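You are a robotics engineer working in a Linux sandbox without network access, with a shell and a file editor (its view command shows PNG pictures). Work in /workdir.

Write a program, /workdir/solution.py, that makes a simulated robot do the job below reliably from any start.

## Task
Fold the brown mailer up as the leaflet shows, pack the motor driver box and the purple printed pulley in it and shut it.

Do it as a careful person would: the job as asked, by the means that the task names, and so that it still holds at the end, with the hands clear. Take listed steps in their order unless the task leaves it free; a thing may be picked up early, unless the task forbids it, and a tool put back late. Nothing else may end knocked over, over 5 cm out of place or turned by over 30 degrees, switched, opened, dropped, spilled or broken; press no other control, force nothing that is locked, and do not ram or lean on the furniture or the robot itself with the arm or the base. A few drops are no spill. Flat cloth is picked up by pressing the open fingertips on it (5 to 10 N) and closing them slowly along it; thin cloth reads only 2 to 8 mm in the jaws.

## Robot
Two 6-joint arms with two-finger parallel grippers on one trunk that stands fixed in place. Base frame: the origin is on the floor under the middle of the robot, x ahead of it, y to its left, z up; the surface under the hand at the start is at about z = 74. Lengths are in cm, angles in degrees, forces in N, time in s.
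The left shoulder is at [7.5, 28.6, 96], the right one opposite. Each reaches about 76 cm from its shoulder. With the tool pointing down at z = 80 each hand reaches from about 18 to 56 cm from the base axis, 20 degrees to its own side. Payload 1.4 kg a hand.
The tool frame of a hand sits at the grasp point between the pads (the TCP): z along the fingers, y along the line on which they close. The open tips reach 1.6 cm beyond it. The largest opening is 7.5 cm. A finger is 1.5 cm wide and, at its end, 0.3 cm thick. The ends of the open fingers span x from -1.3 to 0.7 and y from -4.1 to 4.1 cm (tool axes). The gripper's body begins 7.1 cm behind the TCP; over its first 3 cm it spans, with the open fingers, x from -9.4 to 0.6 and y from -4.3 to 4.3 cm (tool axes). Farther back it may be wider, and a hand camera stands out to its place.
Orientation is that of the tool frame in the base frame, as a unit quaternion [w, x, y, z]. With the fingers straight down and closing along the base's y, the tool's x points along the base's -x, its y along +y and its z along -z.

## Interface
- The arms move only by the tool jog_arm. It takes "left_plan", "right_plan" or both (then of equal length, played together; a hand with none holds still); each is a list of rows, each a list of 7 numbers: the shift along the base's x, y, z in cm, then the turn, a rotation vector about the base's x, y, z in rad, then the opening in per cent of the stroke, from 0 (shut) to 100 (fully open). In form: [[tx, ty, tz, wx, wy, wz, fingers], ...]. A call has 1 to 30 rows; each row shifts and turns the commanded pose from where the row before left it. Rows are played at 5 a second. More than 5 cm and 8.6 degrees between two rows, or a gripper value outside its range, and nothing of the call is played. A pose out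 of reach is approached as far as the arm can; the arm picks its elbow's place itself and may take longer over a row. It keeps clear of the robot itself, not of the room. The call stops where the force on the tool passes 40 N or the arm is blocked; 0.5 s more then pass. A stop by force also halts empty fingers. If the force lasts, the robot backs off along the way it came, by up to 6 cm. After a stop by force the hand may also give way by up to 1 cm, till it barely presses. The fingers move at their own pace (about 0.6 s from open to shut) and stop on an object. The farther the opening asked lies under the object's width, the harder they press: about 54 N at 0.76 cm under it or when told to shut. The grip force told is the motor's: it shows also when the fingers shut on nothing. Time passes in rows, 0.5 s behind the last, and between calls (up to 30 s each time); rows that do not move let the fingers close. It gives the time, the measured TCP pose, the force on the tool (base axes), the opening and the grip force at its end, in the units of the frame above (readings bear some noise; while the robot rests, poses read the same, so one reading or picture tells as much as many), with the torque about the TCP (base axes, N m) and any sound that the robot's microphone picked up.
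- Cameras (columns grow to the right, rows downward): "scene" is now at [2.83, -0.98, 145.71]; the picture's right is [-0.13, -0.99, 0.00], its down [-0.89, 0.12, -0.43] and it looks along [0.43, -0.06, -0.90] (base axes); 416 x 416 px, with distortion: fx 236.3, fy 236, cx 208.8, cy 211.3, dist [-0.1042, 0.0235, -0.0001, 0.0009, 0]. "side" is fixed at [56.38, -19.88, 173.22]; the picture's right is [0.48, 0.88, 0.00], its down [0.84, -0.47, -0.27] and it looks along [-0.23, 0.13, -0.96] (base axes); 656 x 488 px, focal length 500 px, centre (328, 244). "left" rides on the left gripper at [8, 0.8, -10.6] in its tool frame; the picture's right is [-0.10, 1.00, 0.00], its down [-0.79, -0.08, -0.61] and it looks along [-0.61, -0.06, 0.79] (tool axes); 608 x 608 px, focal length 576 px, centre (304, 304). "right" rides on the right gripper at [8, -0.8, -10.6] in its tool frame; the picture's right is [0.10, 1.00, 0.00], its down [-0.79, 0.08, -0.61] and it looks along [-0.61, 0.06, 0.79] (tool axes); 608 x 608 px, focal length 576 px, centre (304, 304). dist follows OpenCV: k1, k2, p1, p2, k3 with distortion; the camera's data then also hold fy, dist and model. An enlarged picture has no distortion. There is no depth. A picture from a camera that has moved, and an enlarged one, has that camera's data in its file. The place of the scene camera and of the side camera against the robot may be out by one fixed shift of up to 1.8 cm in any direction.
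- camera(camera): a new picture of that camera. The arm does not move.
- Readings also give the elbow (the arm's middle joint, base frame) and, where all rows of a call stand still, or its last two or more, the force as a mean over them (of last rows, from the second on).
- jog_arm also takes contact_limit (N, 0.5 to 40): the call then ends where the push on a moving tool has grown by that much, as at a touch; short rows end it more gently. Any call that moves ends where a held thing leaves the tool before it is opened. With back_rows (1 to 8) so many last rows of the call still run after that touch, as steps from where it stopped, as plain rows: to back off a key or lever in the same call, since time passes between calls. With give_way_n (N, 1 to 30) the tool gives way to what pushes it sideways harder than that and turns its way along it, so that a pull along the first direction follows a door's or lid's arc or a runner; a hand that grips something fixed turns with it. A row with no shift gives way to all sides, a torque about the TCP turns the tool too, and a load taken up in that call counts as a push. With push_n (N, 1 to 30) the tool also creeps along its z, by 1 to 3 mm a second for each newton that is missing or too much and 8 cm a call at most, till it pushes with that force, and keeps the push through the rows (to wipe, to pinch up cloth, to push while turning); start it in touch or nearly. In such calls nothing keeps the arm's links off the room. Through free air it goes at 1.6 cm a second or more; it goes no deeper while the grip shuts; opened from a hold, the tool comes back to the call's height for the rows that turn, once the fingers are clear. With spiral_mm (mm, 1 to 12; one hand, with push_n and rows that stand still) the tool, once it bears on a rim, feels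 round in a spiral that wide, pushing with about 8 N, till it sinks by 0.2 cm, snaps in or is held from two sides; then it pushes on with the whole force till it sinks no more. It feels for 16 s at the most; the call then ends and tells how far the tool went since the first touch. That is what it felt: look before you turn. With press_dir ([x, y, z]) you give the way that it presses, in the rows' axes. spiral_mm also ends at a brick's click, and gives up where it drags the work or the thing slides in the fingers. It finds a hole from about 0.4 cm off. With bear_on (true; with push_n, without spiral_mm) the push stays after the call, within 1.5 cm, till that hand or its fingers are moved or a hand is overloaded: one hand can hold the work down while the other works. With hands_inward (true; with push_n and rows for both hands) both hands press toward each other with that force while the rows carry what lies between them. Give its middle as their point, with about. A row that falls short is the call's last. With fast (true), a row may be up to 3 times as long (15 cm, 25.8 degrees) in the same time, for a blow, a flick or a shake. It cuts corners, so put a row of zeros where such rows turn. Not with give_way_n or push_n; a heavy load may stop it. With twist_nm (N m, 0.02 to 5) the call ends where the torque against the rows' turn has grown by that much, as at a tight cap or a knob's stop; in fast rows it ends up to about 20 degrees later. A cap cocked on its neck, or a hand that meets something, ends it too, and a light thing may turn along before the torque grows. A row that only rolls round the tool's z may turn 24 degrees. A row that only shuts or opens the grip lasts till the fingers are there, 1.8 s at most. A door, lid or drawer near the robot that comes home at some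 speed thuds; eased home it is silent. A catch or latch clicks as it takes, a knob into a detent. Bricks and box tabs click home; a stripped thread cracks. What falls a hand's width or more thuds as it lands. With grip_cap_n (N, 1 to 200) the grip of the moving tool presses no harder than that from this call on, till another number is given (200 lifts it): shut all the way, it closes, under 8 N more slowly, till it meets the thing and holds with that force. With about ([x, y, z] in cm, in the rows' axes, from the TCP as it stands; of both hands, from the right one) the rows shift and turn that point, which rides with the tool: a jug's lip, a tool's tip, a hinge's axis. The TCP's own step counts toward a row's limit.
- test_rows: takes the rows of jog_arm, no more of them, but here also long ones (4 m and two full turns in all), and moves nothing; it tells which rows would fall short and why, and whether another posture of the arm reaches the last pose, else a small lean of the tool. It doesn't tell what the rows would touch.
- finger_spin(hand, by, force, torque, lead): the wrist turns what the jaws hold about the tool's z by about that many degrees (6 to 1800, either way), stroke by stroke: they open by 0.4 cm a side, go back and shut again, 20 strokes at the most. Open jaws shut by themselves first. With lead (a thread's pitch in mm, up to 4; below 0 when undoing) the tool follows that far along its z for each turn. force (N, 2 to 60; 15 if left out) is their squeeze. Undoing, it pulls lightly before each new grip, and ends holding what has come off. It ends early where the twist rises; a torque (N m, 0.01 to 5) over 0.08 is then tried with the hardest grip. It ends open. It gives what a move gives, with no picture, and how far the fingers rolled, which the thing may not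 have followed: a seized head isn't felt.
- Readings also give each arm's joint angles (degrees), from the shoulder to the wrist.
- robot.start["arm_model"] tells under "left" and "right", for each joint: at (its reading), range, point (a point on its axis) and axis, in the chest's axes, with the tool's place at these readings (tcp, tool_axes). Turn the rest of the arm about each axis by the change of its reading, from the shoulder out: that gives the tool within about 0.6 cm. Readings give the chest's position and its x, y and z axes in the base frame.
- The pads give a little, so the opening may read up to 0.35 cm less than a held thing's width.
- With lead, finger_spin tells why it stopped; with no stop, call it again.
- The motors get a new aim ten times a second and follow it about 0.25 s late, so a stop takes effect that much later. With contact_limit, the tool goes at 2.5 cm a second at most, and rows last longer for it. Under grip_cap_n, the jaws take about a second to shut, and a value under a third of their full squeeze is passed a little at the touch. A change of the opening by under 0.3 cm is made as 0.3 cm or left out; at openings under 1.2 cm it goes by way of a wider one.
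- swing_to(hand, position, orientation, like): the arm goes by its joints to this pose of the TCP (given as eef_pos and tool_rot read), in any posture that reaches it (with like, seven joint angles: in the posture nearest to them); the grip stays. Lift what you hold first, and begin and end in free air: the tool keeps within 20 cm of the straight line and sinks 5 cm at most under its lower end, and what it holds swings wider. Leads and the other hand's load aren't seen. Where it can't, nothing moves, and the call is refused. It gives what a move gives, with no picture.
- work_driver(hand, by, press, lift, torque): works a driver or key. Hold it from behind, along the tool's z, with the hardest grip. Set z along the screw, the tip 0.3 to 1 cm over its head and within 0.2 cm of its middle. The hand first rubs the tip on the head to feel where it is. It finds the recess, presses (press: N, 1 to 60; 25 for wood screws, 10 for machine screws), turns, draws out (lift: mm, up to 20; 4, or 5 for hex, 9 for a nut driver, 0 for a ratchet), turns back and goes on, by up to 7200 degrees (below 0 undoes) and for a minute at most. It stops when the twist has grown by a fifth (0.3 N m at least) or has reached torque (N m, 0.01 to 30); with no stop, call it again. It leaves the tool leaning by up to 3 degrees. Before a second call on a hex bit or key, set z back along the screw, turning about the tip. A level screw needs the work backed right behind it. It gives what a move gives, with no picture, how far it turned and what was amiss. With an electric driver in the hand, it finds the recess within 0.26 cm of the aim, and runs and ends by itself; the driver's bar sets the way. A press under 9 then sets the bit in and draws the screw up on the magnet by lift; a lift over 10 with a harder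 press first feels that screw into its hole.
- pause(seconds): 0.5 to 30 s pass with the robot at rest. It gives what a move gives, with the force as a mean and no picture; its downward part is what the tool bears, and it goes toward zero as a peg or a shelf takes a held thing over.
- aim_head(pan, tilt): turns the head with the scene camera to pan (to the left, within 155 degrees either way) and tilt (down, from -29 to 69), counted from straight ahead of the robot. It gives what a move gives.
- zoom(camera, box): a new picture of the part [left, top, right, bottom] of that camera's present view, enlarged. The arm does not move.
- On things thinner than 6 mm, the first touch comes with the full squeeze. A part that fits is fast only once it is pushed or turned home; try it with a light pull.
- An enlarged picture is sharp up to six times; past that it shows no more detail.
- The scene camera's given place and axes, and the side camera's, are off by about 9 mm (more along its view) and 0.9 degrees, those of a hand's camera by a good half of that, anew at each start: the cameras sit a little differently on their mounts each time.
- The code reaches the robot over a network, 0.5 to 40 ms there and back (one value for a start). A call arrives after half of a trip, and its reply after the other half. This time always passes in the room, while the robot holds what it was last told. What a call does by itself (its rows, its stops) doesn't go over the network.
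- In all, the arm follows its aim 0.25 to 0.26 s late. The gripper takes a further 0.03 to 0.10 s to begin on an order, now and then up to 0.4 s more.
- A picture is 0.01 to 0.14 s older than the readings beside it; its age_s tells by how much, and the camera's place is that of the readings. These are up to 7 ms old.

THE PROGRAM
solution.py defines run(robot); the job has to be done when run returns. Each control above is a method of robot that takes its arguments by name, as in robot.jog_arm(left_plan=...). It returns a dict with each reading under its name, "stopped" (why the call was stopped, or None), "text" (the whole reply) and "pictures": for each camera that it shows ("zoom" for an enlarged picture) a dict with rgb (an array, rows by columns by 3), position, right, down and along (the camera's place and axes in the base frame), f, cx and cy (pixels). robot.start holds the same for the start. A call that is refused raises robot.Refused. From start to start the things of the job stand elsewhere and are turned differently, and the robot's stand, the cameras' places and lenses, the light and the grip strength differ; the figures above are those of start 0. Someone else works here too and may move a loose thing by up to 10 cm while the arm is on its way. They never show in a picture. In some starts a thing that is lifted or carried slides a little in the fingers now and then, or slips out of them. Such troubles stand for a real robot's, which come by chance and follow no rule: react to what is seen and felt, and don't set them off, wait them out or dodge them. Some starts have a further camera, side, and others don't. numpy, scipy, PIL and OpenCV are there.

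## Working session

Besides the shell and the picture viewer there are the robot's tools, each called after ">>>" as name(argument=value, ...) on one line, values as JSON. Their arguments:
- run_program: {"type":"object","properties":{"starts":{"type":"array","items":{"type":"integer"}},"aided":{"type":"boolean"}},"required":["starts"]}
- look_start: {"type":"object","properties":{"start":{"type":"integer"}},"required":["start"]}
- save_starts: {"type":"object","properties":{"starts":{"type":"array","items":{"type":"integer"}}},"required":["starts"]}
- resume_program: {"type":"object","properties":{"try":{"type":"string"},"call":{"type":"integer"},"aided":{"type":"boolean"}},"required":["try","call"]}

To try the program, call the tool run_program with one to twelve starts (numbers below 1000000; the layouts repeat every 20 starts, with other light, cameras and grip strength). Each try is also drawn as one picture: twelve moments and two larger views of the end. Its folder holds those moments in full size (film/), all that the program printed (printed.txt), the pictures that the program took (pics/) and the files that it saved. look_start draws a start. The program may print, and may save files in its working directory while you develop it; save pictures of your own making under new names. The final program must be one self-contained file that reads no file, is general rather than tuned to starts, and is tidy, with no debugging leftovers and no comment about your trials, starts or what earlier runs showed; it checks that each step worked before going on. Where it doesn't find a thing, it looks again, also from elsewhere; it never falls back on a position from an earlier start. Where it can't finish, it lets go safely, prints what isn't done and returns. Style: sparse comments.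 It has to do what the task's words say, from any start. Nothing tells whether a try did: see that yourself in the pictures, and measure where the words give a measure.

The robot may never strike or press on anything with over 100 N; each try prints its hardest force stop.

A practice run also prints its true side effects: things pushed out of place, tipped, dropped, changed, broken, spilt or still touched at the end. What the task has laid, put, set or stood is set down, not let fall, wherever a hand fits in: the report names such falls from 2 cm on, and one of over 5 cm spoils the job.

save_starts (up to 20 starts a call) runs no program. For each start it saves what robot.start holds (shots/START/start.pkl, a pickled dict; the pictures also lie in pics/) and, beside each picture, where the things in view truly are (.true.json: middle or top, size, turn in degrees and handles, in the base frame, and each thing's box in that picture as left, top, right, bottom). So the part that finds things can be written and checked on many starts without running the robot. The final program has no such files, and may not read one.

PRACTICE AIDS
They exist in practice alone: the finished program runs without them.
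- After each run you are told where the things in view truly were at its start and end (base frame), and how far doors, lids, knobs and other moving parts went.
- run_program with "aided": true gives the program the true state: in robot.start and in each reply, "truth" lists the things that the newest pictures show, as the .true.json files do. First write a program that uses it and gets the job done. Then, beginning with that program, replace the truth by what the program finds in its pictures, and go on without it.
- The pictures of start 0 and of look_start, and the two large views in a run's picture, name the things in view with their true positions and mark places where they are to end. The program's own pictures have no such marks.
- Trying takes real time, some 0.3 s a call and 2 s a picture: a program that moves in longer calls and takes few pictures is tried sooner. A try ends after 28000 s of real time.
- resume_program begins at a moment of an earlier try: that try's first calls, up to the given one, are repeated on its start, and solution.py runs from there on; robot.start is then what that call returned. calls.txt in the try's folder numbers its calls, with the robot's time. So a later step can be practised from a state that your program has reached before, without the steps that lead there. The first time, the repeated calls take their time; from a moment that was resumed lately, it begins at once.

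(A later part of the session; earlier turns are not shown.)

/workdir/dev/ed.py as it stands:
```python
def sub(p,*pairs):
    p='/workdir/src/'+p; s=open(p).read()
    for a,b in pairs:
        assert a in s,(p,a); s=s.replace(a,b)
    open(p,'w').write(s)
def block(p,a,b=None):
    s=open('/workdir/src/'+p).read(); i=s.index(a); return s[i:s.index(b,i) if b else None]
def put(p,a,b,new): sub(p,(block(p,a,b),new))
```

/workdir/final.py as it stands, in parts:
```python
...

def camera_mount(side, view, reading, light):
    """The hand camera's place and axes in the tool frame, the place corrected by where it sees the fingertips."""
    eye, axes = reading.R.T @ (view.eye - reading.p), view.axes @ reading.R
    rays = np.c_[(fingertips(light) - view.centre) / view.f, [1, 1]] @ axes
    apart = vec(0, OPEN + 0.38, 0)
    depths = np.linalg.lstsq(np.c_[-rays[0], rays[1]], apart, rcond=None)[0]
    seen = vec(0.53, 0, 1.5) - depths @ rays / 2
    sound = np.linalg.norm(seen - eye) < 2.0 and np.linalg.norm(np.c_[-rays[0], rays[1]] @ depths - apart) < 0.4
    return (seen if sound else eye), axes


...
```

```bash
cd /workdir/dev; python3 - <<'E'
from ed import *
sub('eyes.py',("def camera_mount(side, view, reading, light):","def camera_mount(view, reading, light):"))
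sub('job.py',("camera_mount(side, view, reading,","camera_mount(view, reading,"))
E
python3 build.py; cp ../final.py ../solution.py; cd ..; python3 -c "import solution"; cat src/fold.py
```

```text
lines 1758 longest 153 unused ['run']
twice []
from job import *

WORK_X, STEEP_WING = 33.5, 38
FRONT_GRIP = rot(Y, -90) @ tool(-90, 0, 35)


class Folding(Job):
    def pressing(self, side, u, v, z=0.0, force=(0, 0, 0), gap=OPEN, place=None):
        return (place or self.card.place).pose(side, (u, v, THICK + z), tool(-90, 0, 35), gap, (0.6, 0, 1.6), force)

    def hold(self, side, u, v, force=16, gap=OPEN):
        """Presses the blank on the table with the open fingertips."""
        self.approach(side, lambda: self.pressing(side, u, v, 2, gap=gap), 8)
        self.go(side, self.pressing(side, u, v, gap=gap), self.pressing(side, u, v, 0, (0, 0, -force), gap), step=1.0)
        self.look()

    def release(self, *sides):
        here = {side: self.arms.read(side)._replace(gap=self.arms.aim[side].gap) for side in sides}
        self.both({side: [pose, shifted(pose, 4 * Z)] for side, pose in here.items()})

    def lies_square(self):
        place = self.card.place
        return 23.4 < place.origin[0] < 31.3 and abs(place.origin[1] - self.lane) < 4 and abs(place.yaw) < 7

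    def square_up(self):
        """Drags the blank under both hands till it lies straight and within reach."""
        for _ in range(5):
            if self.lies_square():
                return
            for side in NAME:
                self.hold(side, 6, 11, 10, 3.5)
            place = self.card.place
            goal = Place(np.clip(place.origin[0], 26, 28.8), self.lane, 0)
            way = goal.origin - place.origin
            paths = {side: [] for side in NAME}
            for side in NAME:
                pull = goal.point(6, 11 * side) - place.point(6, 11 * side)
                pull = 4 * pull / max(np.linalg.norm(pull), 2) * vec(1, side, 1)
                for k in (0.33, 0.67, 1):
                    on_way = Place(*(place.origin + k * way)[:2], (1 - k) * place.yaw)
                    paths[side].append(self.pressing(side, 6, 11, 0, pull - 10 * Z, 3.5, on_way))
            self.both(paths, step=1.2, turn=3)
            self.card = self.card.changed((*way[:2], -place.yaw))
            self.release(*NAME)
            self.park()
            self.look()
        raise Failed("the blank could not be laid straight")

    def pry_wing(self, held):
        """Lifts the wing's edge off the table by the friction of one fingertip; False if that slipped."""
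        side, ref = self.lead, (0, 2.25, 1.6)

        def poses(out, z, push=0.0, down=0):
            against = self.card.place.R @ vec(0, 0.45 * push * side, -24)
            return {side: self.at(side, (17.7, 13.1 + out, z), (0, 15, 0), 4.5, ref, (0, -push, -down)), -side: pushing(-side, held, against)}

        def slipped():
            return self.tip(side, ref)[1] < 8.8

        self.travel(side, poses(1.5, 2)[side], 6)
        self.both(poses(1.3, 0, 0, 4), step=0.6)
        self.both(poses(0, 0, 4, 6), step=0.6)
        self.both(poses(0, 0, 19, 3), step=0.6)
        start, z, height = self.tip(side, ref)[2], 1.0, 0.0
        for _ in range(7):
            if height > 2.6 or slipped():
                break
            self.both(poses(0, z, np.interp(height, (1.3, 2.3), (19, 12))), step=0.4)
            height = self.tip(side, ref)[2] - start
            z += np.clip(0.6 * (2.8 - height), 0.3, 0.6)
        lifted = height > 4 or not slipped()
        self.both(poses(1.3, max(height, 2)), step=1.2)
        return lifted

    def on_wing(self, back, lid, wing, gap=0.0, steep=0.0, out=0.0, card=None):
        """The leading hand's grip on its wing when the creases stand at these angles."""
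        card = (card or self.card).bent(("back", back), ("lid", lid), (("wing", self.lead), wing))
        return card.pose(("wing", self.lead), self.lead, (17.8, 10.8, 0), tool(0, 90, -steep), gap, (0, 0, out))

    def pinch_wing(self):
        side, wing = self.lead, self.card.angles["wing", self.lead]

        def pose(v, z, gap, force=None):
            return self.at(side, (17.8, v, z), (0, 42, 0), gap, (0, gap / 2 + 0.3, 1.6), force)

        if wing > STEEP_WING:
            self.travel(side, self.on_wing(0, 0, wing, 3.5, out=5), 8)
            self.go(side, self.on_wing(0, 0, wing, 3.5, out=1), self.on_wing(0, 0, wing, 1.5))
        else:
            self.travel(side, pose(14.7, 2, 5), 4)
            self.go(side, pose(14.4, 0.1, 5, (0, 0, -2)), pose(11.5, 0.1, 5, (0, -1, -1)), pose(9.6, 0.3, 4), step=0.8)
            self.go(side, pose(9.4, 0.5, 2), pose(9.2, 0.6, 1), step=1.0, rest=2)
        self.go(side, self.on_wing(0, 0, 48), rest=4)

    def leave_wing(self):
        self.go(self.lead, self.at(self.lead, (17.8, 19, 6), (0, 30, 0), 4), step=2.5)
        self.look((("wing", self.lead), 15))

    def take_wing(self):
        side = self.lead
        for _ in range(6):
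            self.square_up()
            if self.card.angles["wing", side] <= STEEP_WING:
                self.hold(-side, 16.5, 5, 24)
                if not self.lies_square():
                    self.release(-side)
                    continue
                held = self.pressing(-side, 16.5, 5)
                if not self.pry_wing(held):
                    self.pry_wing(held)
                self.release(-side)
                self.leave_wing()
            self.hold(-side, 2.8, 2, gap=2.5)
            self.pinch_wing()
            if self.pinches_card(side):
                return
            self.arms.grip(side, 4)
            self.release(-side)
            self.leave_wing()
        raise Failed("the lid's wing could not be lifted")

    def slide_to_work(self):
        """Bends the lid and the back wall up by the wing, and draws the blank to where it is folded."""
        side = self.lead
        self.go(side, *(self.on_wing(back, 0, wing) for back, wing in ((15, 45), (30, 42), (48, 40))), self.on_wing(78, 0, 38, steep=22))
        self.go(side, self.on_wing(45, 0, 38, steep=10), step=2.5)
        self.release(-side)
        self.go(-side, self.pressing(-side, 3, 20, 8), step=4)
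        start, goal = self.card, Card(WORK_X, self.lane, 0)
        way = np.r_[(goal.place.origin - start.place.origin)[:2], -start.place.yaw]
        self.go(side, *(self.on_wing(45, 0, 38, steep=10, card=start.changed(way * k)) for k in (0.5, 1)), turn=4)
        self.card = goal.bent((("wing", side), 26))
        self.go(side, self.on_wing(33, 0, 28, steep=10))
        self.go(side, self.on_wing(33, 0, 28, 4, 10), rest=2)
        self.go(side, self.on_wing(33, 0, 28, 4, 10, 6), step=2.5)
        if self.look(("back", 30))[0] < 16 or np.linalg.norm(self.card.place.origin - goal.place.origin) > 4:
            raise Failed("the back wall did not come up with the wing")

    def press_back(self):
        """Pushes the back wall over and presses it far enough down to make it stand upright by itself."""
        side, rest = self.lead, self.card.angles["back"]

        def pose(angle, radius, v, behind, angles, force=0.0):
            at = (WALL_U + radius * cos(angle) + behind * sin(angle), v, THICK / 2 + radius * sin(angle) - behind * cos(angle))
            return self.at(side, at, angles, force=(-0.35 * force, 0, -force))

        def behind(angle, v=3.5, clear=None):
            clear = clear or np.interp(angle, (30, 90), (3.5, 0.7))
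            return pose(angle, 18, v, clear, (0, np.interp(angle, (50, 90), (50, 45)), np.interp(angle, (30, 90), (20, 0))))

        self.go(side, behind(rest, 17, 3.5), step=4)
        self.go(side, behind(rest, clear=3.5), *(behind(angle) for angle in (50, 70, 88) if angle > rest), step=2.5)
        self.go(side, pose(96, 12.5, 4, 0.5, (0, 42, 0)), pose(110, 11, 4.5, 0.4, (0, 40, 0)), pose(124, 10.5, 5, 0.3, (0, 38, 0)), step=2)
        self.go(side, pose(130, 10, 5, 0.2, (-45, 20, 15)), pose(134, 8, 4, 0.2, (-90, 0, 20)), pose(137, 5.4, 3, 0.2, (-90, 0, 20)), turn=7.5)
        for angle, force in ((145, 8), (151, 13), (155, 16), (157, 19), (158, 22), (159, 26), (160, 30)):
            self.go(side, pose(angle, 5.4, 3, 0.14, (-90, 0, 20), force), step=1.0, rest=1)
            u, _, z = self.tip(side)
            if np.degrees(np.arctan2(z - 0.2, u - WALL_U)) > 159:
                break
        self.go(side, pose(150, 5.4, 3, 0.14, (-90, 0, 20)), pose(135, 7, 4, 0.5, (-90, 0, 20)), pose(128, 11, 5, 0.5, (-45, 20, 15)),
                pose(115, 15, 5, 1, (0, 40, 0)), pose(95, 17, 5, 2, (0, 42, 0)), pose(80, 18, 5, 3, (0, 45, 0)), pose(80, 18, 17, 3, (0, 45, 0)),
                step=2.5, turn=7.5)

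    def raise_back(self):
        side = self.lead
        for _ in range(3):
            self.hold(-side, 0, 19)
            self.press_back()
            self.release(-side)
            self.park(-side)
            self.card = self.card.bent(*((("back ear", s), -29) for s in NAME), ("lid", 3))
            self.look(("back", 91))
            self.look(("lid", self.card.angles["lid"]), (("wing", side), 26))
            if self.card.angles["back"] > 86:
                return
        if self.card.angles["back"] < 80:
            raise Failed("the back wall would not stand")

    def on_front(self, side, front, base=0.0, gap=0.0, out=0.0, aside=0.0, force=0.0):
        card = self.card.bent(("base", base), ("front", front))
        return pushing(side, card.pose("front", side, (-7.4, 5.9, -aside), FRONT_GRIP, gap, (0, 0, 1.6 + out)), -force * Z)

    def raise_front(self):
        """The leading hand tips the blank back by its wing, so that the other can pinch the front wall and fold it."""
        side, other = self.lead, -self.lead
        for _ in range(3):
            back, lid, wing = (self.card.angles[crease] for crease in ("back", "lid", ("wing", side)))
            self.go(side, self.on_wing(back, lid, wing, 6, 45, 7), step=4)
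            self.go(side, self.on_wing(back, lid, wing, 6, 45), step=2)
            self.go(side, self.on_wing(back, lid, wing, 0, 45), rest=4)
            if self.pinches_card(side):
                break
            self.arms.grip(side, 6)
            self.go(side, self.on_wing(back, lid, wing, 6, 45, 7), step=3)
            self.look(("back", back), (("wing", side), wing))
        else:
            raise Failed("the upright lid could not be taken by its wing")

        def grip(back, wing=30.0, gap=0.0, out=0.0):
            return self.on_wing(back, lid - 3, wing, gap, 45, out)

        slope = back - 47
        self.go(side, grip(slope + 16, 35), step=2)
        for _ in range(5):
            self.go(side, grip(slope, 40), step=2, rest=3)
            self.card = self.card.bent(("back", slope), (("wing", side), 40))
            base, = self.look(("base", 32))
            if 27 < base < 42:
                self.travel(other, self.on_front(other, 65 - base, base, OPEN, 7, 1.2), 18)
                self.go(other, self.on_front(other, 65 - base, base, OPEN, 0, 1.2), step=2)
                self.go(other, self.on_front(other, 65 - base, base, 3, 0, 0.5), self.on_front(other, 65 - base, base), rest=4)
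                if self.pinches_card(other):
                    break
                self.arms.grip(other, 3)
                self.go(other, self.on_front(other, 65 - base, base, 3, 7), step=3)
            slope += np.clip(base - 34, -12, 12)
        else:
            raise Failed("the front wall could not be pinched")
        self.both({other: [self.on_front(other, 60, 18), self.on_front(other, 92)], side: [grip(slope + 16), grip(87)]}, turn=5)
        self.go(other, self.on_front(other, 89, force=6))
        self.card = self.card.bent(("base", 0), ("back", 84), ("front", 87), (("wing", side), 30), *((("back ear", s), -20) for s in NAME))
        self.look()
        if lid > 5:
            self.go(side, self.on_wing(100, -12 - lid, 0, 0, 45), step=1.0, rest=1)
            lid = 2
        self.go(side, grip(87, 0), grip(90, -np.clip(0.75 * wing, 18, 32)))
        self.go(side, grip(85, 0))
        self.go(side, grip(85, 0, 4), rest=2)
        self.go(side, grip(85, 0, 4, 7), step=3)
        self.card = self.card.bent((("wing", side), 0), ("lid", lid))
        if self.look(("front", 87))[0] < 65 or not self.pinches_card(other):
            raise Failed("the front wall is not held upright")
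```

>>> run_program(starts=[200,201,202,203,204,205,206,207,208,209])

```text
start 200: the program ran to its end; ended at 628 s after 386 calls; force stops 1, the hardest at 42 N; side effects: none; picture: runs/097_start200/film.png
truly, at the start (base frame, cm): brown mailer middle [30.0, -4.5, 74.1], turned -104.0 degrees; motor driver box middle [47.5, 23.6, 74.9], turned 25.0 degrees; brown mailer inside top [30.4, -4.6, 74.3], turned -104.0 degrees; purple printed pulley middle [46.8, -41.5, 74.8], turned -176.0 degrees; napkin middle [54.6, 38.8, 76.2], its own corners [[44.9, 40.8, 75.0], [49.1, 30.5, 74.1], [51.6, 31.9, 74.1], [65.3, 48.3, 74.1]], 23% lying open; teal t-shirt middle [56.9, -57.0, 77.5], its own corners (two of the hem, then the upper outer ends) [[48.8, -56.6, 74.2], [56.4, -54.7, 74.1], [58.5, -66.9, 74.1], [50.8, -49.7, 74.3]], the middle of its top edge [66.1, -62.3, 74.2], 17% lying open; brown mailer left inner wall middle [34.6, 13.8, 74.1], turned to 0.0 degrees (shut 90.0, open 0.0); brown mailer right inner wall middle [25.4, -22.7, 74.1], turned to 0.0 degrees (shut 90.0, open 0.0); brown mailer left wall top middle [33.8, 10.6, 74.1], turned to 0.0 degrees (shut 90.0, open 0.0); brown mailer right wall top middle [26.2, -19.6, 74.1], turned to 0.0 degrees (shut 90.0, open 0.0); brown mailer right back ear middle [35.2, -17.5, 74.1], turned to 0.0 degrees (shut 90.0, open 0.0)
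truly, at the end (base frame, cm): brown mailer middle [39.5, -7.7, 74.1], turned -89.0 degrees; motor driver box middle [47.5, 23.6, 74.9], turned 25.0 degrees; brown mailer inside top [39.9, -7.7, 74.3], turned -89.0 degrees; purple printed pulley middle [46.8, -41.5, 74.8], turned -176.0 degrees; brown mailer right wall top middle [39.7, -20.6, 79.2], turned to 30.0 degrees (shut 90.0, open 0.0); brown mailer right inner wall middle [39.7, -18.0, 80.7], turned to 73.7 degrees (shut 90.0, open 0.0); brown mailer right front ear middle [34.3, -17.2, 77.8], turned to 80.5 degrees (shut 90.0, open 0.0); brown mailer right outer wall middle [39.7, -18.8, 76.5], turned to 53.0 degrees (shut 90.0, open 0.0); brown mailer right lid wing middle [46.0, -18.0, 85.3], turned to -3.6 degrees (shut 90.0, open 0.0); napkin middle [54.6, 38.8, 76.2], its own corners [[44.9, 40.8, 75.0], [49.1, 30.5, 74.1], [51.6, 31.9, 74.1], [65.3, 48.3, 74.1]], 23% lying open; brown mailer right back ear middle [43.2, -17.0, 77.3], turned to 82.8 degrees (shut 90.0, open 0.0); brown mailer left inner wall middle [39.2, 11.1, 74.3], turned to 0.2 degrees (shut 90.0, open 0.0); brown mailer front wall middle [32.3, -7.8, 76.4], turned to 51.4 degrees (shut 90.0, open 0.0); teal t-shirt middle [56.9, -57.0, 77.5], its own corners (two of the hem, then the upper outer ends) [[48.8, -56.6, 74.2], [56.4, -54.7, 74.1], [58.5, -66.9, 74.1], [50.8, -49.7, 74.3]], the middle of its top edge [66.1, -62.3, 74.2], 17% lying open; brown mailer tuck flap middle [45.5, -7.6, 93.0], turned to -0.9 degrees (shut 90.0, open 0.0); brown mailer lid middle [45.7, -7.6, 85.2], turned to 11.3 degrees (shut 90.0, open 0.0)
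truly, parts that move: brown mailer left inner wall turns from 90 (shut) to 0 (open) degrees: 0 at the start, 0 to 2.9 on the way, 0.2 at the end; brown mailer right inner wall turns from 90 (shut) to 0 (open) degrees: 0 at the start, 0 to 123.9 on the way, 73.7 at the end; brown mailer left wall top turns from 90 (shut) to 0 (open) degrees: 0 at the start, -0.1 to 4.9 on the way, 1.1 at the end; brown mailer right wall top turns from 90 (shut) to 0 (open) degrees: 0 at the start, 0 to 70.3 on the way, 30 at the end; brown mailer right back ear turns from 90 (shut) to 0 (open) degrees: 0 at the start, -15.8 to 162.3 on the way, 82.8 at the end; brown mailer right outer wall turns from 90 (shut) to 0 (open) degrees: -0 at the start, -0.3 to 92.6 on the way, 53 at the end; brown mailer right lid wing turns from 90 (shut) to 0 (open) degrees: 0 at the start, -23.9 to 97.9 on the way, -3.6 at the end; brown mailer right front ear turns from 90 (shut) to 0 (open) degrees: -0 at the start, -0.7 to 157.3 on the way, 80.5 at the end
Stopped: an arm was stopped: stopped in row 15 (right hand): the force on the tool passed its limit at 42 N (the readings are from after the stop); the commanded pose is now the measured one. Not done: fold and lock the first side wall; fold and lock the second side wall; pack the motor driver box; pack the purple printed pulley; shut the mailer.

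start 201: the program ran to its end; ended at 546 s after 382 calls; force stops 0; side effects: none; picture: runs/097_start201/film.png
truly, at the start (base frame, cm): brown mailer middle [33.2, 3.5, 74.1], turned -108.0 degrees; motor driver box middle [44.3, 35.8, 74.9], turned -89.0 degrees; brown mailer inside top [33.6, 3.4, 74.3], turned -108.0 degrees; purple printed pulley middle [50.7, -26.0, 74.8], turned -170.0 degrees; brown mailer right outer wall middle [29.4, -8.2, 74.1], turned to -0.0 degrees (shut 90.0, open 0.0); brown mailer right wall top middle [28.4, -11.3, 74.1], turned to 0.0 degrees (shut 90.0, open 0.0); brown mailer right back ear middle [37.5, -9.8, 74.1], turned to 0.0 degrees (shut 90.0, open 0.0); brown mailer right inner wall middle [27.4, -14.4, 74.1], turned to 0.0 degrees (shut 90.0, open 0.0); brown mailer right front ear middle [21.9, -4.8, 74.1], turned to -0.0 degrees (shut 90.0, open 0.0); brown mailer right lid wing middle [45.8, -11.5, 74.1], turned to 0.0 degrees (shut 90.0, open 0.0); brown mailer back wall middle [41.2, 0.9, 74.1], turned to -0.0 degrees (shut 90.0, open 0.0); brown mailer left front ear middle [28.9, 16.9, 74.1], turned to -0.0 degrees (shut 90.0, open 0.0); brown mailer front wall middle [25.3, 6.1, 74.1], turned to 0.0 degrees (shut 90.0, open 0.0); brown mailer left outer wall middle [37.0, 15.2, 74.1], turned to -0.0 degrees (shut 90.0, open 0.0); brown mailer lid middle [48.9, -1.6, 74.1], turned to -0.0 degrees (shut 90.0, open 0.0); brown mailer left wall top middle [38.0, 18.3, 74.1], turned to 0.0 degrees (shut 90.0, open 0.0)
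truly, at the end (base frame, cm): brown mailer middle [35.2, 0.7, 74.1], turned -86.0 degrees; motor driver box middle [35.9, 5.0, 75.2], turned -178.0 degrees; brown mailer inside top [35.6, 0.7, 74.3], turned -86.0 degrees; purple printed pulley middle [36.1, -2.5, 75.1], turned -172.0 degrees; brown mailer left wall top middle [34.6, 9.7, 80.1], turned to 78.5 degrees (shut 90.0, open 0.0); brown mailer right wall top middle [35.8, -8.3, 80.1], turned to 81.6 degrees (shut 90.0, open 0.0); brown mailer left outer wall middle [34.6, 10.0, 77.1], turned to 89.6 degrees (shut 90.0, open 0.0); brown mailer left front ear middle [31.5, 9.5, 77.0], turned to 89.5 degrees (shut 90.0, open 0.0); brown mailer right front ear middle [32.8, -8.5, 77.0], turned to 89.5 degrees (shut 90.0, open 0.0); brown mailer right outer wall middle [35.9, -8.6, 77.1], turned to 89.6 degrees (shut 90.0, open 0.0); brown mailer left inner wall middle [34.6, 9.3, 77.3], turned to 100.7 degrees (shut 90.0, open 0.0); brown mailer left lid wing middle [34.7, 8.8, 77.7], turned to 92.6 degrees (shut 90.0, open 0.0); brown mailer left back ear middle [37.5, 9.9, 76.9], turned to 89.5 degrees (shut 90.0, open 0.0); brown mailer right inner wall middle [35.8, -7.9, 77.3], turned to 97.7 degrees (shut 90.0, open 0.0); brown mailer right lid wing middle [35.9, -7.5, 77.7], turned to 89.8 degrees (shut 90.0, open 0.0); brown mailer right back ear middle [38.8, -8.1, 76.9], turned to 89.5 degrees (shut 90.0, open 0.0)
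truly, parts that move: brown mailer right outer wall turns from 90 (shut) to 0 (open) degrees: -0 at the start, -0 to 90.4 on the way, 89.6 at the end; brown mailer right wall top turns from 90 (shut) to 0 (open) degrees: 0 at the start, -0.2 to 99.5 on the way, 81.6 at the end; brown mailer right back ear turns from 90 (shut) to 0 (open) degrees: 0 at the start, -48.3 to 155 on the way, 89.5 at the end; brown mailer right inner wall turns from 90 (shut) to 0 (open) degrees: 0 at the start, 0 to 110.2 on the way, 97.7 at the end; brown mailer right front ear turns from 90 (shut) to 0 (open) degrees: -0 at the start, -0 to 162.1 on the way, 89.5 at the end; brown mailer right lid wing turns from 90 (shut) to 0 (open) degrees: 0 at the start, -1.4 to 165.6 on the way, 89.8 at the end; brown mailer back wall turns from 90 (shut) to 0 (open) degrees: -0 at the start, -0 to 155.1 on the way, 91 at the end; brown mailer left front ear turns from 90 (shut) to 0 (open) degrees: -0 at the start, -0 to 159.4 on the way, 89.5 at the end
The mailer is folded, packed and shut.

start 202: the program ran to its end; ended at 535 s after 377 calls; force stops 0; side effects: none; picture: runs/097_start202/film.png
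truly, at the start (base frame, cm): brown mailer middle [35.9, -9.9, 74.1], turned -90.0 degrees; motor driver box middle [43.6, 28.6, 74.9], turned 94.0 degrees; brown mailer inside top [36.3, -9.9, 74.3], turned -90.0 degrees; purple printed pulley middle [47.7, -35.5, 74.8], turned 162.0 degrees; brown mailer right inner wall middle [35.9, -28.7, 74.1], turned to 0.0 degrees (shut 90.0, open 0.0); napkin middle [59.6, 43.8, 76.2], its own corners [[49.9, 45.8, 75.0], [54.1, 35.5, 74.1], [56.6, 37.0, 74.1], [70.3, 53.4, 74.1]], 23% lying open; teal t-shirt middle [61.9, -52.0, 77.5], its own corners (two of the hem, then the upper outer ends) [[53.8, -51.5, 74.2], [61.4, -49.7, 74.1], [63.5, -61.8, 74.1], [55.8, -44.7, 74.3]], the middle of its top edge [71.1, -57.3, 74.2], 17% lying open; brown mailer right wall top middle [35.9, -25.5, 74.1], turned to 0.0 degrees (shut 90.0, open 0.0); brown mailer left inner wall middle [36.0, 8.9, 74.1], turned to 0.0 degrees (shut 90.0, open 0.0); brown mailer right outer wall middle [35.9, -22.2, 74.1], turned to -0.0 degrees (shut 90.0, open 0.0); brown mailer right front ear middle [27.7, -21.2, 74.1], turned to -0.0 degrees (shut 90.0, open 0.0); brown mailer left wall top middle [36.0, 5.7, 74.1], turned to 0.0 degrees (shut 90.0, open 0.0); brown mailer right back ear middle [44.1, -21.3, 74.1], turned to 0.0 degrees (shut 90.0, open 0.0)
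truly, at the end (base frame, cm): brown mailer middle [33.7, 0.6, 74.1], turned -89.0 degrees; motor driver box middle [34.8, 4.5, 75.2], turned -179.0 degrees; brown mailer inside top [34.1, 0.6, 74.3], turned -89.0 degrees; purple printed pulley middle [34.1, -3.1, 75.1], turned 174.0 degrees; brown mailer right wall top middle [33.9, -8.4, 80.1], turned to 80.3 degrees (shut 90.0, open 0.0); brown mailer left wall top middle [33.5, 9.6, 80.1], turned to 79.9 degrees (shut 90.0, open 0.0); brown mailer right front ear middle [30.8, -8.5, 77.0], turned to 89.5 degrees (shut 90.0, open 0.0); brown mailer right outer wall middle [33.9, -8.7, 77.1], turned to 89.6 degrees (shut 90.0, open 0.0); brown mailer left front ear middle [30.5, 9.6, 77.0], turned to 89.5 degrees (shut 90.0, open 0.0); brown mailer right inner wall middle [33.9, -8.0, 77.3], turned to 98.9 degrees (shut 90.0, open 0.0); brown mailer left outer wall middle [33.5, 9.9, 77.1], turned to 89.6 degrees (shut 90.0, open 0.0); brown mailer right lid wing middle [33.9, -7.6, 77.7], turned to 89.4 degrees (shut 90.0, open 0.0); brown mailer right back ear middle [36.8, -8.4, 76.9], turned to 89.5 degrees (shut 90.0, open 0.0); brown mailer left inner wall middle [33.6, 9.2, 77.3], turned to 99.3 degrees (shut 90.0, open 0.0); brown mailer left lid wing middle [33.6, 8.8, 77.7], turned to 90.9 degrees (shut 90.0, open 0.0); brown mailer left back ear middle [36.5, 9.7, 76.9], turned to 89.5 degrees (shut 90.0, open 0.0)
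truly, parts that move: brown mailer right inner wall turns from 90 (shut) to 0 (open) degrees: 0 at the start, 0 to 107.9 on the way, 98.9 at the end; brown mailer right wall top turns from 90 (shut) to 0 (open) degrees: 0 at the start, 0 to 99.5 on the way, 80.3 at the end; brown mailer left inner wall turns from 90 (shut) to 0 (open) degrees: 0 at the start, 0 to 116.6 on the way, 99.3 at the end; brown mailer right outer wall turns from 90 (shut) to 0 (open) degrees: -0 at the start, -0.1 to 90.4 on the way, 89.6 at the end; brown mailer right front ear turns from 90 (shut) to 0 (open) degrees: -0 at the start, -0 to 159 on the way, 89.5 at the end; brown mailer left wall top turns from 90 (shut) to 0 (open) degrees: 0 at the start, -0.2 to 99.5 on the way, 79.9 at the end; brown mailer right back ear turns from 90 (shut) to 0 (open) degrees: 0 at the start, -51.2 to 158.8 on the way, 89.5 at the end; brown mailer front wall turns from 90 (shut) to 0 (open) degrees: 0 at the start, 0 to 89.7 on the way, 89.2 at the end
The mailer is folded, packed and shut.

start 203: the program ran to its end; ended at 546 s after 380 calls; force stops 0; side effects: none; picture: runs/097_start203/film.png
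truly, at the start (base frame, cm): brown mailer middle [30.6, 7.0, 74.1], turned -103.0 degrees; motor driver box middle [47.5, 45.5, 74.9], turned 92.0 degrees; brown mailer inside top [31.0, 6.9, 74.3], turned -103.0 degrees; purple printed pulley middle [45.7, -17.6, 74.8], turned 167.0 degrees; brown mailer right outer wall middle [27.7, -4.9, 74.1], turned to -0.0 degrees (shut 90.0, open 0.0); brown mailer right wall top middle [27.0, -8.1, 74.1], turned to 0.0 degrees (shut 90.0, open 0.0); brown mailer right front ear middle [20.0, -2.1, 74.1], turned to -0.0 degrees (shut 90.0, open 0.0); brown mailer right inner wall middle [26.2, -11.3, 74.1], turned to 0.0 degrees (shut 90.0, open 0.0); brown mailer right back ear middle [36.0, -5.9, 74.1], turned to 0.0 degrees (shut 90.0, open 0.0); brown mailer front wall middle [22.5, 8.9, 74.1], turned to 0.0 degrees (shut 90.0, open 0.0); brown mailer back wall middle [38.7, 5.1, 74.1], turned to -0.0 degrees (shut 90.0, open 0.0); brown mailer right lid wing middle [44.3, -6.9, 74.1], turned to 0.0 degrees (shut 90.0, open 0.0); brown mailer lid middle [46.7, 3.2, 74.1], turned to -0.0 degrees (shut 90.0, open 0.0); brown mailer left outer wall middle [33.4, 19.0, 74.1], turned to -0.0 degrees (shut 90.0, open 0.0); brown mailer left front ear middle [25.2, 20.0, 74.1], turned to -0.0 degrees (shut 90.0, open 0.0); brown mailer left back ear middle [41.2, 16.2, 74.1], turned to 0.0 degrees (shut 90.0, open 0.0)
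truly, at the end (base frame, cm): brown mailer middle [33.9, 0.1, 74.1], turned -89.0 degrees; motor driver box middle [34.6, 3.8, 75.2], turned -1.0 degrees; purple printed pulley middle [34.5, -3.3, 75.1], turned 151.0 degrees; teal t-shirt middle [56.9, -37.0, 77.5], its own corners (two of the hem, then the upper outer ends) [[48.8, -36.6, 74.2], [56.4, -34.7, 74.1], [58.5, -46.9, 74.1], [50.8, -29.7, 74.3]], the middle of its top edge [66.1, -42.3, 74.2], 17% lying open; brown mailer right wall top middle [34.0, -8.9, 80.1], turned to 79.8 degrees (shut 90.0, open 0.0); brown mailer left wall top middle [33.7, 9.2, 80.1], turned to 80.5 degrees (shut 90.0, open 0.0); brown mailer right front ear middle [31.0, -8.9, 77.0], turned to 89.5 degrees (shut 90.0, open 0.0); brown mailer right outer wall middle [34.0, -9.2, 77.1], turned to 89.6 degrees (shut 90.0, open 0.0); brown mailer left front ear middle [30.7, 9.1, 77.0], turned to 89.5 degrees (shut 90.0, open 0.0); brown mailer left outer wall middle [33.7, 9.5, 77.1], turned to 89.6 degrees (shut 90.0, open 0.0); brown mailer right inner wall middle [34.0, -8.5, 77.3], turned to 99.4 degrees (shut 90.0, open 0.0); brown mailer right lid wing middle [34.1, -8.1, 77.7], turned to 89.0 degrees (shut 90.0, open 0.0); brown mailer left inner wall middle [33.7, 8.8, 77.3], turned to 98.7 degrees (shut 90.0, open 0.0); brown mailer left lid wing middle [33.8, 8.4, 77.7], turned to 89.0 degrees (shut 90.0, open 0.0); brown mailer left back ear middle [36.7, 9.2, 76.9], turned to 89.5 degrees (shut 90.0, open 0.0); napkin middle [54.6, 58.8, 76.2], its own corners [[44.9, 60.8, 75.0], [49.1, 50.5, 74.1], [51.6, 51.9, 74.1], [65.3, 68.3, 74.1]], 23% lying open
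truly, parts that move: brown mailer right outer wall turns from 90 (shut) to 0 (open) degrees: -0 at the start, -0 to 90.4 on the way, 89.6 at the end; brown mailer right wall top turns from 90 (shut) to 0 (open) degrees: 0 at the start, -0.2 to 99.5 on the way, 79.8 at the end; brown mailer right front ear turns from 90 (shut) to 0 (open) degrees: -0 at the start, -0 to 162.2 on the way, 89.5 at the end; brown mailer right inner wall turns from 90 (shut) to 0 (open) degrees: 0 at the start, 0 to 106.6 on the way, 99.4 at the end; brown mailer right back ear turns from 90 (shut) to 0 (open) degrees: 0 at the start, -51.6 to 155.8 on the way, 89.5 at the end; brown mailer front wall turns from 90 (shut) to 0 (open) degrees: 0 at the start, 0 to 90.2 on the way, 89.2 at the end; brown mailer back wall turns from 90 (shut) to 0 (open) degrees: -0 at the start, -0 to 156.3 on the way, 91.2 at the end; brown mailer right lid wing turns from 90 (shut) to 0 (open) degrees: 0 at the start, -0.9 to 164.9 on the way, 89 at the end
The mailer is folded, packed and shut.

start 204: the program ran to its end; ended at 560 s after 387 calls; force stops 0; side effects: none; picture: runs/097_start204/film.png
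truly, at the start (base frame, cm): brown mailer middle [24.8, 11.4, 74.1], turned -95.0 degrees; motor driver box middle [37.4, 36.1, 74.9], turned 121.0 degrees; brown mailer inside top [25.2, 11.4, 74.3], turned -95.0 degrees; purple printed pulley middle [40.3, -22.5, 74.8], turned 138.0 degrees; brown mailer right outer wall middle [23.7, -0.9, 74.1], turned to -0.0 degrees (shut 90.0, open 0.0); brown mailer left back ear middle [34.0, 22.0, 74.1], turned to 0.0 degrees (shut 90.0, open 0.0); brown mailer right wall top middle [23.4, -4.1, 74.1], turned to 0.0 degrees (shut 90.0, open 0.0); brown mailer right back ear middle [31.9, -0.7, 74.1], turned to 0.0 degrees (shut 90.0, open 0.0); brown mailer right inner wall middle [23.1, -7.3, 74.1], turned to 0.0 degrees (shut 90.0, open 0.0); brown mailer left wall top middle [26.2, 26.9, 74.1], turned to 0.0 degrees (shut 90.0, open 0.0); brown mailer left outer wall middle [25.9, 23.7, 74.1], turned to -0.0 degrees (shut 90.0, open 0.0); brown mailer left lid wing middle [42.2, 20.2, 74.1], turned to 0.0 degrees (shut 90.0, open 0.0); brown mailer left inner wall middle [26.5, 30.1, 74.1], turned to 0.0 degrees (shut 90.0, open 0.0); brown mailer right front ear middle [15.6, 0.8, 74.1], turned to -0.0 degrees (shut 90.0, open 0.0); brown mailer right lid wing middle [40.4, -0.4, 74.1], turned to 0.0 degrees (shut 90.0, open 0.0); brown mailer back wall middle [33.1, 10.6, 74.1], turned to -0.0 degrees (shut 90.0, open 0.0)
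truly, at the end (base frame, cm): brown mailer middle [33.7, 0.1, 74.1], turned -88.0 degrees; motor driver box middle [34.4, 4.0, 75.2], turned -178.0 degrees; purple printed pulley middle [34.1, -3.3, 75.1], turned 125.0 degrees; teal t-shirt middle [51.9, -42.0, 77.5], its own corners (two of the hem, then the upper outer ends) [[43.8, -41.6, 74.2], [51.4, -39.7, 74.1], [53.5, -51.9, 74.1], [45.8, -34.7, 74.3]], the middle of its top edge [61.1, -47.3, 74.2], 17% lying open; napkin middle [49.6, 53.8, 76.2], its own corners [[39.9, 55.8, 75.0], [44.1, 45.5, 74.1], [46.6, 46.9, 74.1], [60.3, 63.3, 74.1]], 23% lying open; brown mailer left wall top middle [33.4, 9.2, 80.1], turned to 78.0 degrees (shut 90.0, open 0.0); brown mailer right wall top middle [34.0, -8.9, 80.1], turned to 79.7 degrees (shut 90.0, open 0.0); brown mailer right front ear middle [30.9, -9.0, 77.0], turned to 89.5 degrees (shut 90.0, open 0.0); brown mailer left front ear middle [30.3, 9.0, 77.0], turned to 89.5 degrees (shut 90.0, open 0.0); brown mailer left outer wall middle [33.4, 9.5, 77.1], turned to 89.7 degrees (shut 90.0, open 0.0); brown mailer right outer wall middle [34.0, -9.2, 77.1], turned to 89.6 degrees (shut 90.0, open 0.0); brown mailer left inner wall middle [33.4, 8.8, 77.3], turned to 101.2 degrees (shut 90.0, open 0.0); brown mailer left lid wing middle [33.5, 8.4, 77.7], turned to 89.0 degrees (shut 90.0, open 0.0); brown mailer right inner wall middle [34.0, -8.5, 77.3], turned to 99.5 degrees (shut 90.0, open 0.0); brown mailer right lid wing middle [34.1, -8.1, 77.7], turned to 89.0 degrees (shut 90.0, open 0.0); brown mailer left back ear middle [36.4, 9.2, 76.9], turned to 89.5 degrees (shut 90.0, open 0.0)
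truly, parts that move: brown mailer right outer wall turns from 90 (shut) to 0 (open) degrees: -0 at the start, -0 to 90.4 on the way, 89.6 at the end; brown mailer left back ear turns from 90 (shut) to 0 (open) degrees: 0 at the start, -47.2 to 154.4 on the way, 89.5 at the end; brown mailer right wall top turns from 90 (shut) to 0 (open) degrees: 0 at the start, -0.2 to 99.5 on the way, 79.7 at the end; brown mailer right back ear turns from 90 (shut) to 0 (open) degrees: 0 at the start, -47.2 to 155.6 on the way, 89.5 at the end; brown mailer right inner wall turns from 90 (shut) to 0 (open) degrees: 0 at the start, 0 to 111 on the way, 99.5 at the end; brown mailer left wall top turns from 90 (shut) to 0 (open) degrees: 0 at the start, 0 to 90 on the way, 78 at the end; brown mailer left outer wall turns from 90 (shut) to 0 (open) degrees: -0 at the start, -0.6 to 90.4 on the way, 89.7 at the end; brown mailer left lid wing turns from 90 (shut) to 0 (open) degrees: 0 at the start, -18.9 to 165.2 on the way, 89 at the end
The mailer is folded, packed and shut.

start 205: the program ran to its end; ended at 538 s after 378 calls; force stops 0; side effects: none; picture: runs/097_start205/film.png
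truly, at the start (base frame, cm): brown mailer middle [35.8, 8.4, 74.1], turned -66.0 degrees; motor driver box middle [47.5, 39.5, 74.9], turned 67.0 degrees; brown mailer inside top [36.2, 8.5, 74.3], turned -66.0 degrees; purple printed pulley middle [51.0, -24.0, 74.8], turned 170.0 degrees; brown mailer right front ear middle [32.9, -5.3, 74.1], turned to -0.0 degrees (shut 90.0, open 0.0); brown mailer right wall top middle [42.1, -5.9, 74.1], turned to 0.0 degrees (shut 90.0, open 0.0); brown mailer right outer wall middle [40.8, -2.9, 74.1], turned to -0.0 degrees (shut 90.0, open 0.0); brown mailer right inner wall middle [43.4, -8.9, 74.1], turned to 0.0 degrees (shut 90.0, open 0.0); brown mailer front wall middle [28.2, 5.0, 74.1], turned to 0.0 degrees (shut 90.0, open 0.0); brown mailer right back ear middle [47.9, 1.3, 74.1], turned to 0.0 degrees (shut 90.0, open 0.0); brown mailer back wall middle [43.5, 11.7, 74.1], turned to -0.0 degrees (shut 90.0, open 0.0); brown mailer left front ear middle [23.7, 15.5, 74.1], turned to -0.0 degrees (shut 90.0, open 0.0); brown mailer right lid wing middle [55.2, 5.6, 74.1], turned to 0.0 degrees (shut 90.0, open 0.0); brown mailer left outer wall middle [30.9, 19.6, 74.1], turned to -0.0 degrees (shut 90.0, open 0.0); brown mailer lid middle [51.0, 15.0, 74.1], turned to -0.0 degrees (shut 90.0, open 0.0); napkin middle [59.6, 53.8, 76.2], its own corners [[49.9, 55.8, 75.0], [54.1, 45.5, 74.1], [56.6, 47.0, 74.1], [70.3, 63.4, 74.1]], 23% lying open
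truly, at the end (base frame, cm): brown mailer middle [34.7, 0.8, 74.1], turned -89.0 degrees; motor driver box middle [35.2, 4.5, 75.2], turned -1.0 degrees; brown mailer inside top [35.1, 0.8, 74.3], turned -89.0 degrees; purple printed pulley middle [35.0, -2.7, 75.1], turned 169.0 degrees; brown mailer left wall top middle [34.5, 9.8, 80.1], turned to 78.1 degrees (shut 90.0, open 0.0); brown mailer right wall top middle [34.8, -8.2, 80.1], turned to 80.9 degrees (shut 90.0, open 0.0); brown mailer left front ear middle [31.5, 9.8, 77.0], turned to 89.5 degrees (shut 90.0, open 0.0); brown mailer left outer wall middle [34.5, 10.2, 77.1], turned to 89.6 degrees (shut 90.0, open 0.0); brown mailer right front ear middle [31.7, -8.2, 77.0], turned to 89.5 degrees (shut 90.0, open 0.0); brown mailer right outer wall middle [34.8, -8.5, 77.1], turned to 89.6 degrees (shut 90.0, open 0.0); brown mailer left inner wall middle [34.6, 9.5, 77.3], turned to 101.0 degrees (shut 90.0, open 0.0); brown mailer right inner wall middle [34.8, -7.8, 77.3], turned to 98.3 degrees (shut 90.0, open 0.0); brown mailer left lid wing middle [34.6, 9.1, 77.7], turned to 89.0 degrees (shut 90.0, open 0.0); brown mailer right lid wing middle [34.8, -7.4, 77.7], turned to 89.0 degrees (shut 90.0, open 0.0); brown mailer left back ear middle [37.5, 9.9, 76.9], turned to 89.5 degrees (shut 90.0, open 0.0); brown mailer right back ear middle [37.7, -8.1, 76.9], turned to 89.5 degrees (shut 90.0, open 0.0)
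truly, parts that move: brown mailer right front ear turns from 90 (shut) to 0 (open) degrees: -0 at the start, -0 to 161.6 on the way, 89.5 at the end; brown mailer right wall top turns from 90 (shut) to 0 (open) degrees: 0 at the start, -0.2 to 99.5 on the way, 80.9 at the end; brown mailer right outer wall turns from 90 (shut) to 0 (open) degrees: -0 at the start, -0 to 90.4 on the way, 89.6 at the end; brown mailer right inner wall turns from 90 (shut) to 0 (open) degrees: 0 at the start, 0 to 110.2 on the way, 98.3 at the end; brown mailer front wall turns from 90 (shut) to 0 (open) degrees: 0 at the start, 0 to 90.2 on the way, 89.1 at the end; brown mailer right back ear turns from 90 (shut) to 0 (open) degrees: 0 at the start, -50.1 to 157.6 on the way, 89.5 at the end; brown mailer back wall turns from 90 (shut) to 0 (open) degrees: -0 at the start, -0 to 155.7 on the way, 91.3 at the end; brown mailer left front ear turns from 90 (shut) to 0 (open) degrees: -0 at the start, -0 to 160.4 on the way, 89.5 at the end
The mailer is folded, packed and shut.

start 206: the program ran to its end; ended at 286 s after 189 calls; force stops 1, the hardest at 82 N; side effects: none; picture: runs/097_start206/film.png
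truly, at the start (base frame, cm): brown mailer middle [28.8, 10.2, 74.1], turned -84.0 degrees; motor driver box middle [44.8, 31.9, 74.9], turned -161.0 degrees; brown mailer inside top [29.2, 10.3, 74.3], turned -84.0 degrees; purple printed pulley middle [45.0, -22.1, 74.8], turned 141.0 degrees; brown mailer right wall top middle [30.5, -5.3, 74.1], turned to 0.0 degrees (shut 90.0, open 0.0); brown mailer right outer wall middle [30.1, -2.0, 74.1], turned to -0.0 degrees (shut 90.0, open 0.0); brown mailer right inner wall middle [30.9, -8.5, 74.1], turned to 0.0 degrees (shut 90.0, open 0.0); brown mailer right front ear middle [21.9, -2.0, 74.1], turned to -0.0 degrees (shut 90.0, open 0.0); brown mailer right back ear middle [38.2, -0.2, 74.1], turned to 0.0 degrees (shut 90.0, open 0.0); brown mailer front wall middle [20.5, 9.3, 74.1], turned to 0.0 degrees (shut 90.0, open 0.0); brown mailer back wall middle [37.1, 11.1, 74.1], turned to -0.0 degrees (shut 90.0, open 0.0); brown mailer right lid wing middle [46.4, 1.8, 74.1], turned to 0.0 degrees (shut 90.0, open 0.0); brown mailer lid middle [45.2, 12.1, 74.1], turned to -0.0 degrees (shut 90.0, open 0.0); brown mailer left front ear middle [19.3, 20.6, 74.1], turned to -0.0 degrees (shut 90.0, open 0.0); napkin middle [54.6, 53.8, 76.2], its own corners [[44.9, 55.8, 75.0], [49.1, 45.5, 74.1], [51.6, 47.0, 74.1], [65.3, 63.4, 74.1]], 23% lying open; brown mailer left outer wall middle [27.4, 22.4, 74.1], turned to -0.0 degrees (shut 90.0, open 0.0)
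truly, at the end (base frame, cm): brown mailer middle [33.8, 4.9, 74.1], turned -81.0 degrees; motor driver box middle [44.8, 31.9, 74.9], turned -161.0 degrees; brown mailer inside top [34.2, 5.0, 74.3], turned -81.0 degrees; purple printed pulley middle [45.0, -22.1, 74.8], turned 141.0 degrees; brown mailer left wall top middle [31.9, 17.9, 79.0], turned to 37.2 degrees (shut 90.0, open 0.0); brown mailer left lid wing middle [39.2, 16.2, 85.2], turned to 0.7 degrees (shut 90.0, open 0.0); brown mailer left inner wall middle [32.3, 15.2, 80.4], turned to 71.0 degrees (shut 90.0, open 0.0); brown mailer left outer wall middle [32.2, 16.0, 76.4], turned to 50.3 degrees (shut 90.0, open 0.0); brown mailer left front ear middle [27.2, 13.3, 77.8], turned to 83.8 degrees (shut 90.0, open 0.0); brown mailer left back ear middle [35.9, 14.8, 77.3], turned to 79.5 degrees (shut 90.0, open 0.0); brown mailer right inner wall middle [36.6, -13.7, 74.3], turned to 1.2 degrees (shut 90.0, open 0.0); teal t-shirt middle [56.9, -42.0, 77.5], its own corners (two of the hem, then the upper outer ends) [[48.8, -41.5, 74.2], [56.4, -39.7, 74.1], [58.5, -51.8, 74.1], [50.8, -34.7, 74.3]], the middle of its top edge [66.1, -47.3, 74.2], 17% lying open; brown mailer right wall top middle [36.2, -10.5, 74.2], turned to 1.0 degrees (shut 90.0, open 0.0); brown mailer right front ear middle [28.5, -7.4, 76.4], turned to 1.2 degrees (shut 90.0, open 0.0); napkin middle [54.6, 53.8, 76.2], its own corners [[44.9, 55.8, 75.0], [49.1, 45.5, 74.1], [51.6, 47.0, 74.1], [65.3, 63.4, 74.1]], 23% lying open; brown mailer tuck flap middle [41.8, 6.1, 92.9], turned to -0.7 degrees (shut 90.0, open 0.0)
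truly, parts that move: brown mailer right wall top turns from 90 (shut) to 0 (open) degrees: 0 at the start, -0.2 to 4.8 on the way, 1 at the end; brown mailer right outer wall turns from 90 (shut) to 0 (open) degrees: -0 at the start, -0 to 2.9 on the way, 0.6 at the end; brown mailer right inner wall turns from 90 (shut) to 0 (open) degrees: 0 at the start, 0 to 3.4 on the way, 1.2 at the end; brown mailer right front ear turns from 90 (shut) to 0 (open) degrees: -0 at the start, -0 to 1.3 on the way, 1.2 at the end; brown mailer right back ear turns from 90 (shut) to 0 (open) degrees: 0 at the start, -53 to 0.1 on the way, -18.3 at the end; brown mailer front wall turns from 90 (shut) to 0 (open) degrees: 0 at the start, 0 to 89.9 on the way, 52.5 at the end; brown mailer back wall turns from 90 (shut) to 0 (open) degrees: -0 at the start, -0 to 156.6 on the way, 80.9 at the end; brown mailer right lid wing turns from 90 (shut) to 0 (open) degrees: 0 at the start, 0 to 0.1 on the way, 0.1 at the end
Stopped: an arm was stopped: out of reach. Not done: fold and lock the first side wall; fold and lock the second side wall; pack the motor driver box; pack the purple printed pulley; shut the mailer.

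start 207: the program ran to its end; ended at 559 s after 390 calls; force stops 0; side effects: none; picture: runs/097_start207/film.png
truly, at the start (base frame, cm): brown mailer middle [36.4, 7.1, 74.1], turned -90.0 degrees; motor driver box middle [51.8, 38.2, 74.9], turned -108.0 degrees; brown mailer inside top [36.8, 7.1, 74.3], turned -90.0 degrees; purple printed pulley middle [47.6, -22.8, 74.8], turned -163.0 degrees; teal t-shirt middle [61.9, -42.0, 77.5], its own corners (two of the hem, then the upper outer ends) [[53.8, -41.6, 74.2], [61.4, -39.7, 74.1], [63.5, -51.9, 74.1], [55.8, -34.7, 74.3]], the middle of its top edge [71.1, -47.3, 74.2], 17% lying open; brown mailer left inner wall middle [36.4, 25.9, 74.1], turned to 0.0 degrees (shut 90.0, open 0.0); brown mailer right inner wall middle [36.4, -11.7, 74.1], turned to 0.0 degrees (shut 90.0, open 0.0); brown mailer left wall top middle [36.4, 22.7, 74.1], turned to 0.0 degrees (shut 90.0, open 0.0); brown mailer left front ear middle [28.2, 18.5, 74.1], turned to -0.0 degrees (shut 90.0, open 0.0); brown mailer left outer wall middle [36.4, 19.4, 74.1], turned to -0.0 degrees (shut 90.0, open 0.0); brown mailer right wall top middle [36.4, -8.5, 74.1], turned to 0.0 degrees (shut 90.0, open 0.0)
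truly, at the end (base frame, cm): brown mailer middle [35.1, 1.0, 74.1], turned -90.0 degrees; motor driver box middle [36.2, 4.8, 75.2], turned 178.0 degrees; brown mailer inside top [35.5, 1.0, 74.3], turned -90.0 degrees; purple printed pulley middle [35.5, -2.3, 75.1], turned -180.0 degrees; brown mailer left wall top middle [35.1, 10.0, 80.1], turned to 80.7 degrees (shut 90.0, open 0.0); brown mailer right wall top middle [35.1, -8.0, 80.1], turned to 80.4 degrees (shut 90.0, open 0.0); brown mailer left front ear middle [32.0, 10.0, 77.0], turned to 89.5 degrees (shut 90.0, open 0.0); brown mailer left outer wall middle [35.1, 10.4, 77.1], turned to 89.6 degrees (shut 90.0, open 0.0); brown mailer left inner wall middle [35.1, 9.7, 77.3], turned to 98.5 degrees (shut 90.0, open 0.0); brown mailer right front ear middle [32.0, -8.0, 77.0], turned to 89.5 degrees (shut 90.0, open 0.0); brown mailer right outer wall middle [35.1, -8.3, 77.1], turned to 89.6 degrees (shut 90.0, open 0.0); brown mailer left lid wing middle [35.2, 9.3, 77.7], turned to 89.0 degrees (shut 90.0, open 0.0); brown mailer left back ear middle [38.1, 10.0, 76.9], turned to 89.5 degrees (shut 90.0, open 0.0); brown mailer right inner wall middle [35.1, -7.6, 77.3], turned to 98.8 degrees (shut 90.0, open 0.0); brown mailer right lid wing middle [35.1, -7.2, 77.7], turned to 89.0 degrees (shut 90.0, open 0.0); brown mailer right back ear middle [38.0, -8.0, 76.9], turned to 89.5 degrees (shut 90.0, open 0.0)
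truly, parts that move: brown mailer left inner wall turns from 90 (shut) to 0 (open) degrees: 0 at the start, 0 to 110.3 on the way, 98.5 at the end; brown mailer right inner wall turns from 90 (shut) to 0 (open) degrees: 0 at the start, 0 to 111.5 on the way, 98.8 at the end; brown mailer left wall top turns from 90 (shut) to 0 (open) degrees: 0 at the start, 0 to 99.4 on the way, 80.7 at the end; brown mailer left front ear turns from 90 (shut) to 0 (open) degrees: -0 at the start, -0 to 164.3 on the way, 89.5 at the end; brown mailer left outer wall turns from 90 (shut) to 0 (open) degrees: -0 at the start, -0.5 to 90.4 on the way, 89.6 at the end; brown mailer right wall top turns from 90 (shut) to 0 (open) degrees: 0 at the start, -0.2 to 99.5 on the way, 80.4 at the end; brown mailer left back ear turns from 90 (shut) to 0 (open) degrees: 0 at the start, -50.2 to 156.2 on the way, 89.5 at the end; brown mailer front wall turns from 90 (shut) to 0 (open) degrees: 0 at the start, 0 to 89.7 on the way, 89.1 at the end
The mailer is folded, packed and shut.

start 208: the program ran to its end; ended at 318 s after 211 calls; force stops 0; side effects: none; picture: runs/097_start208/film.png
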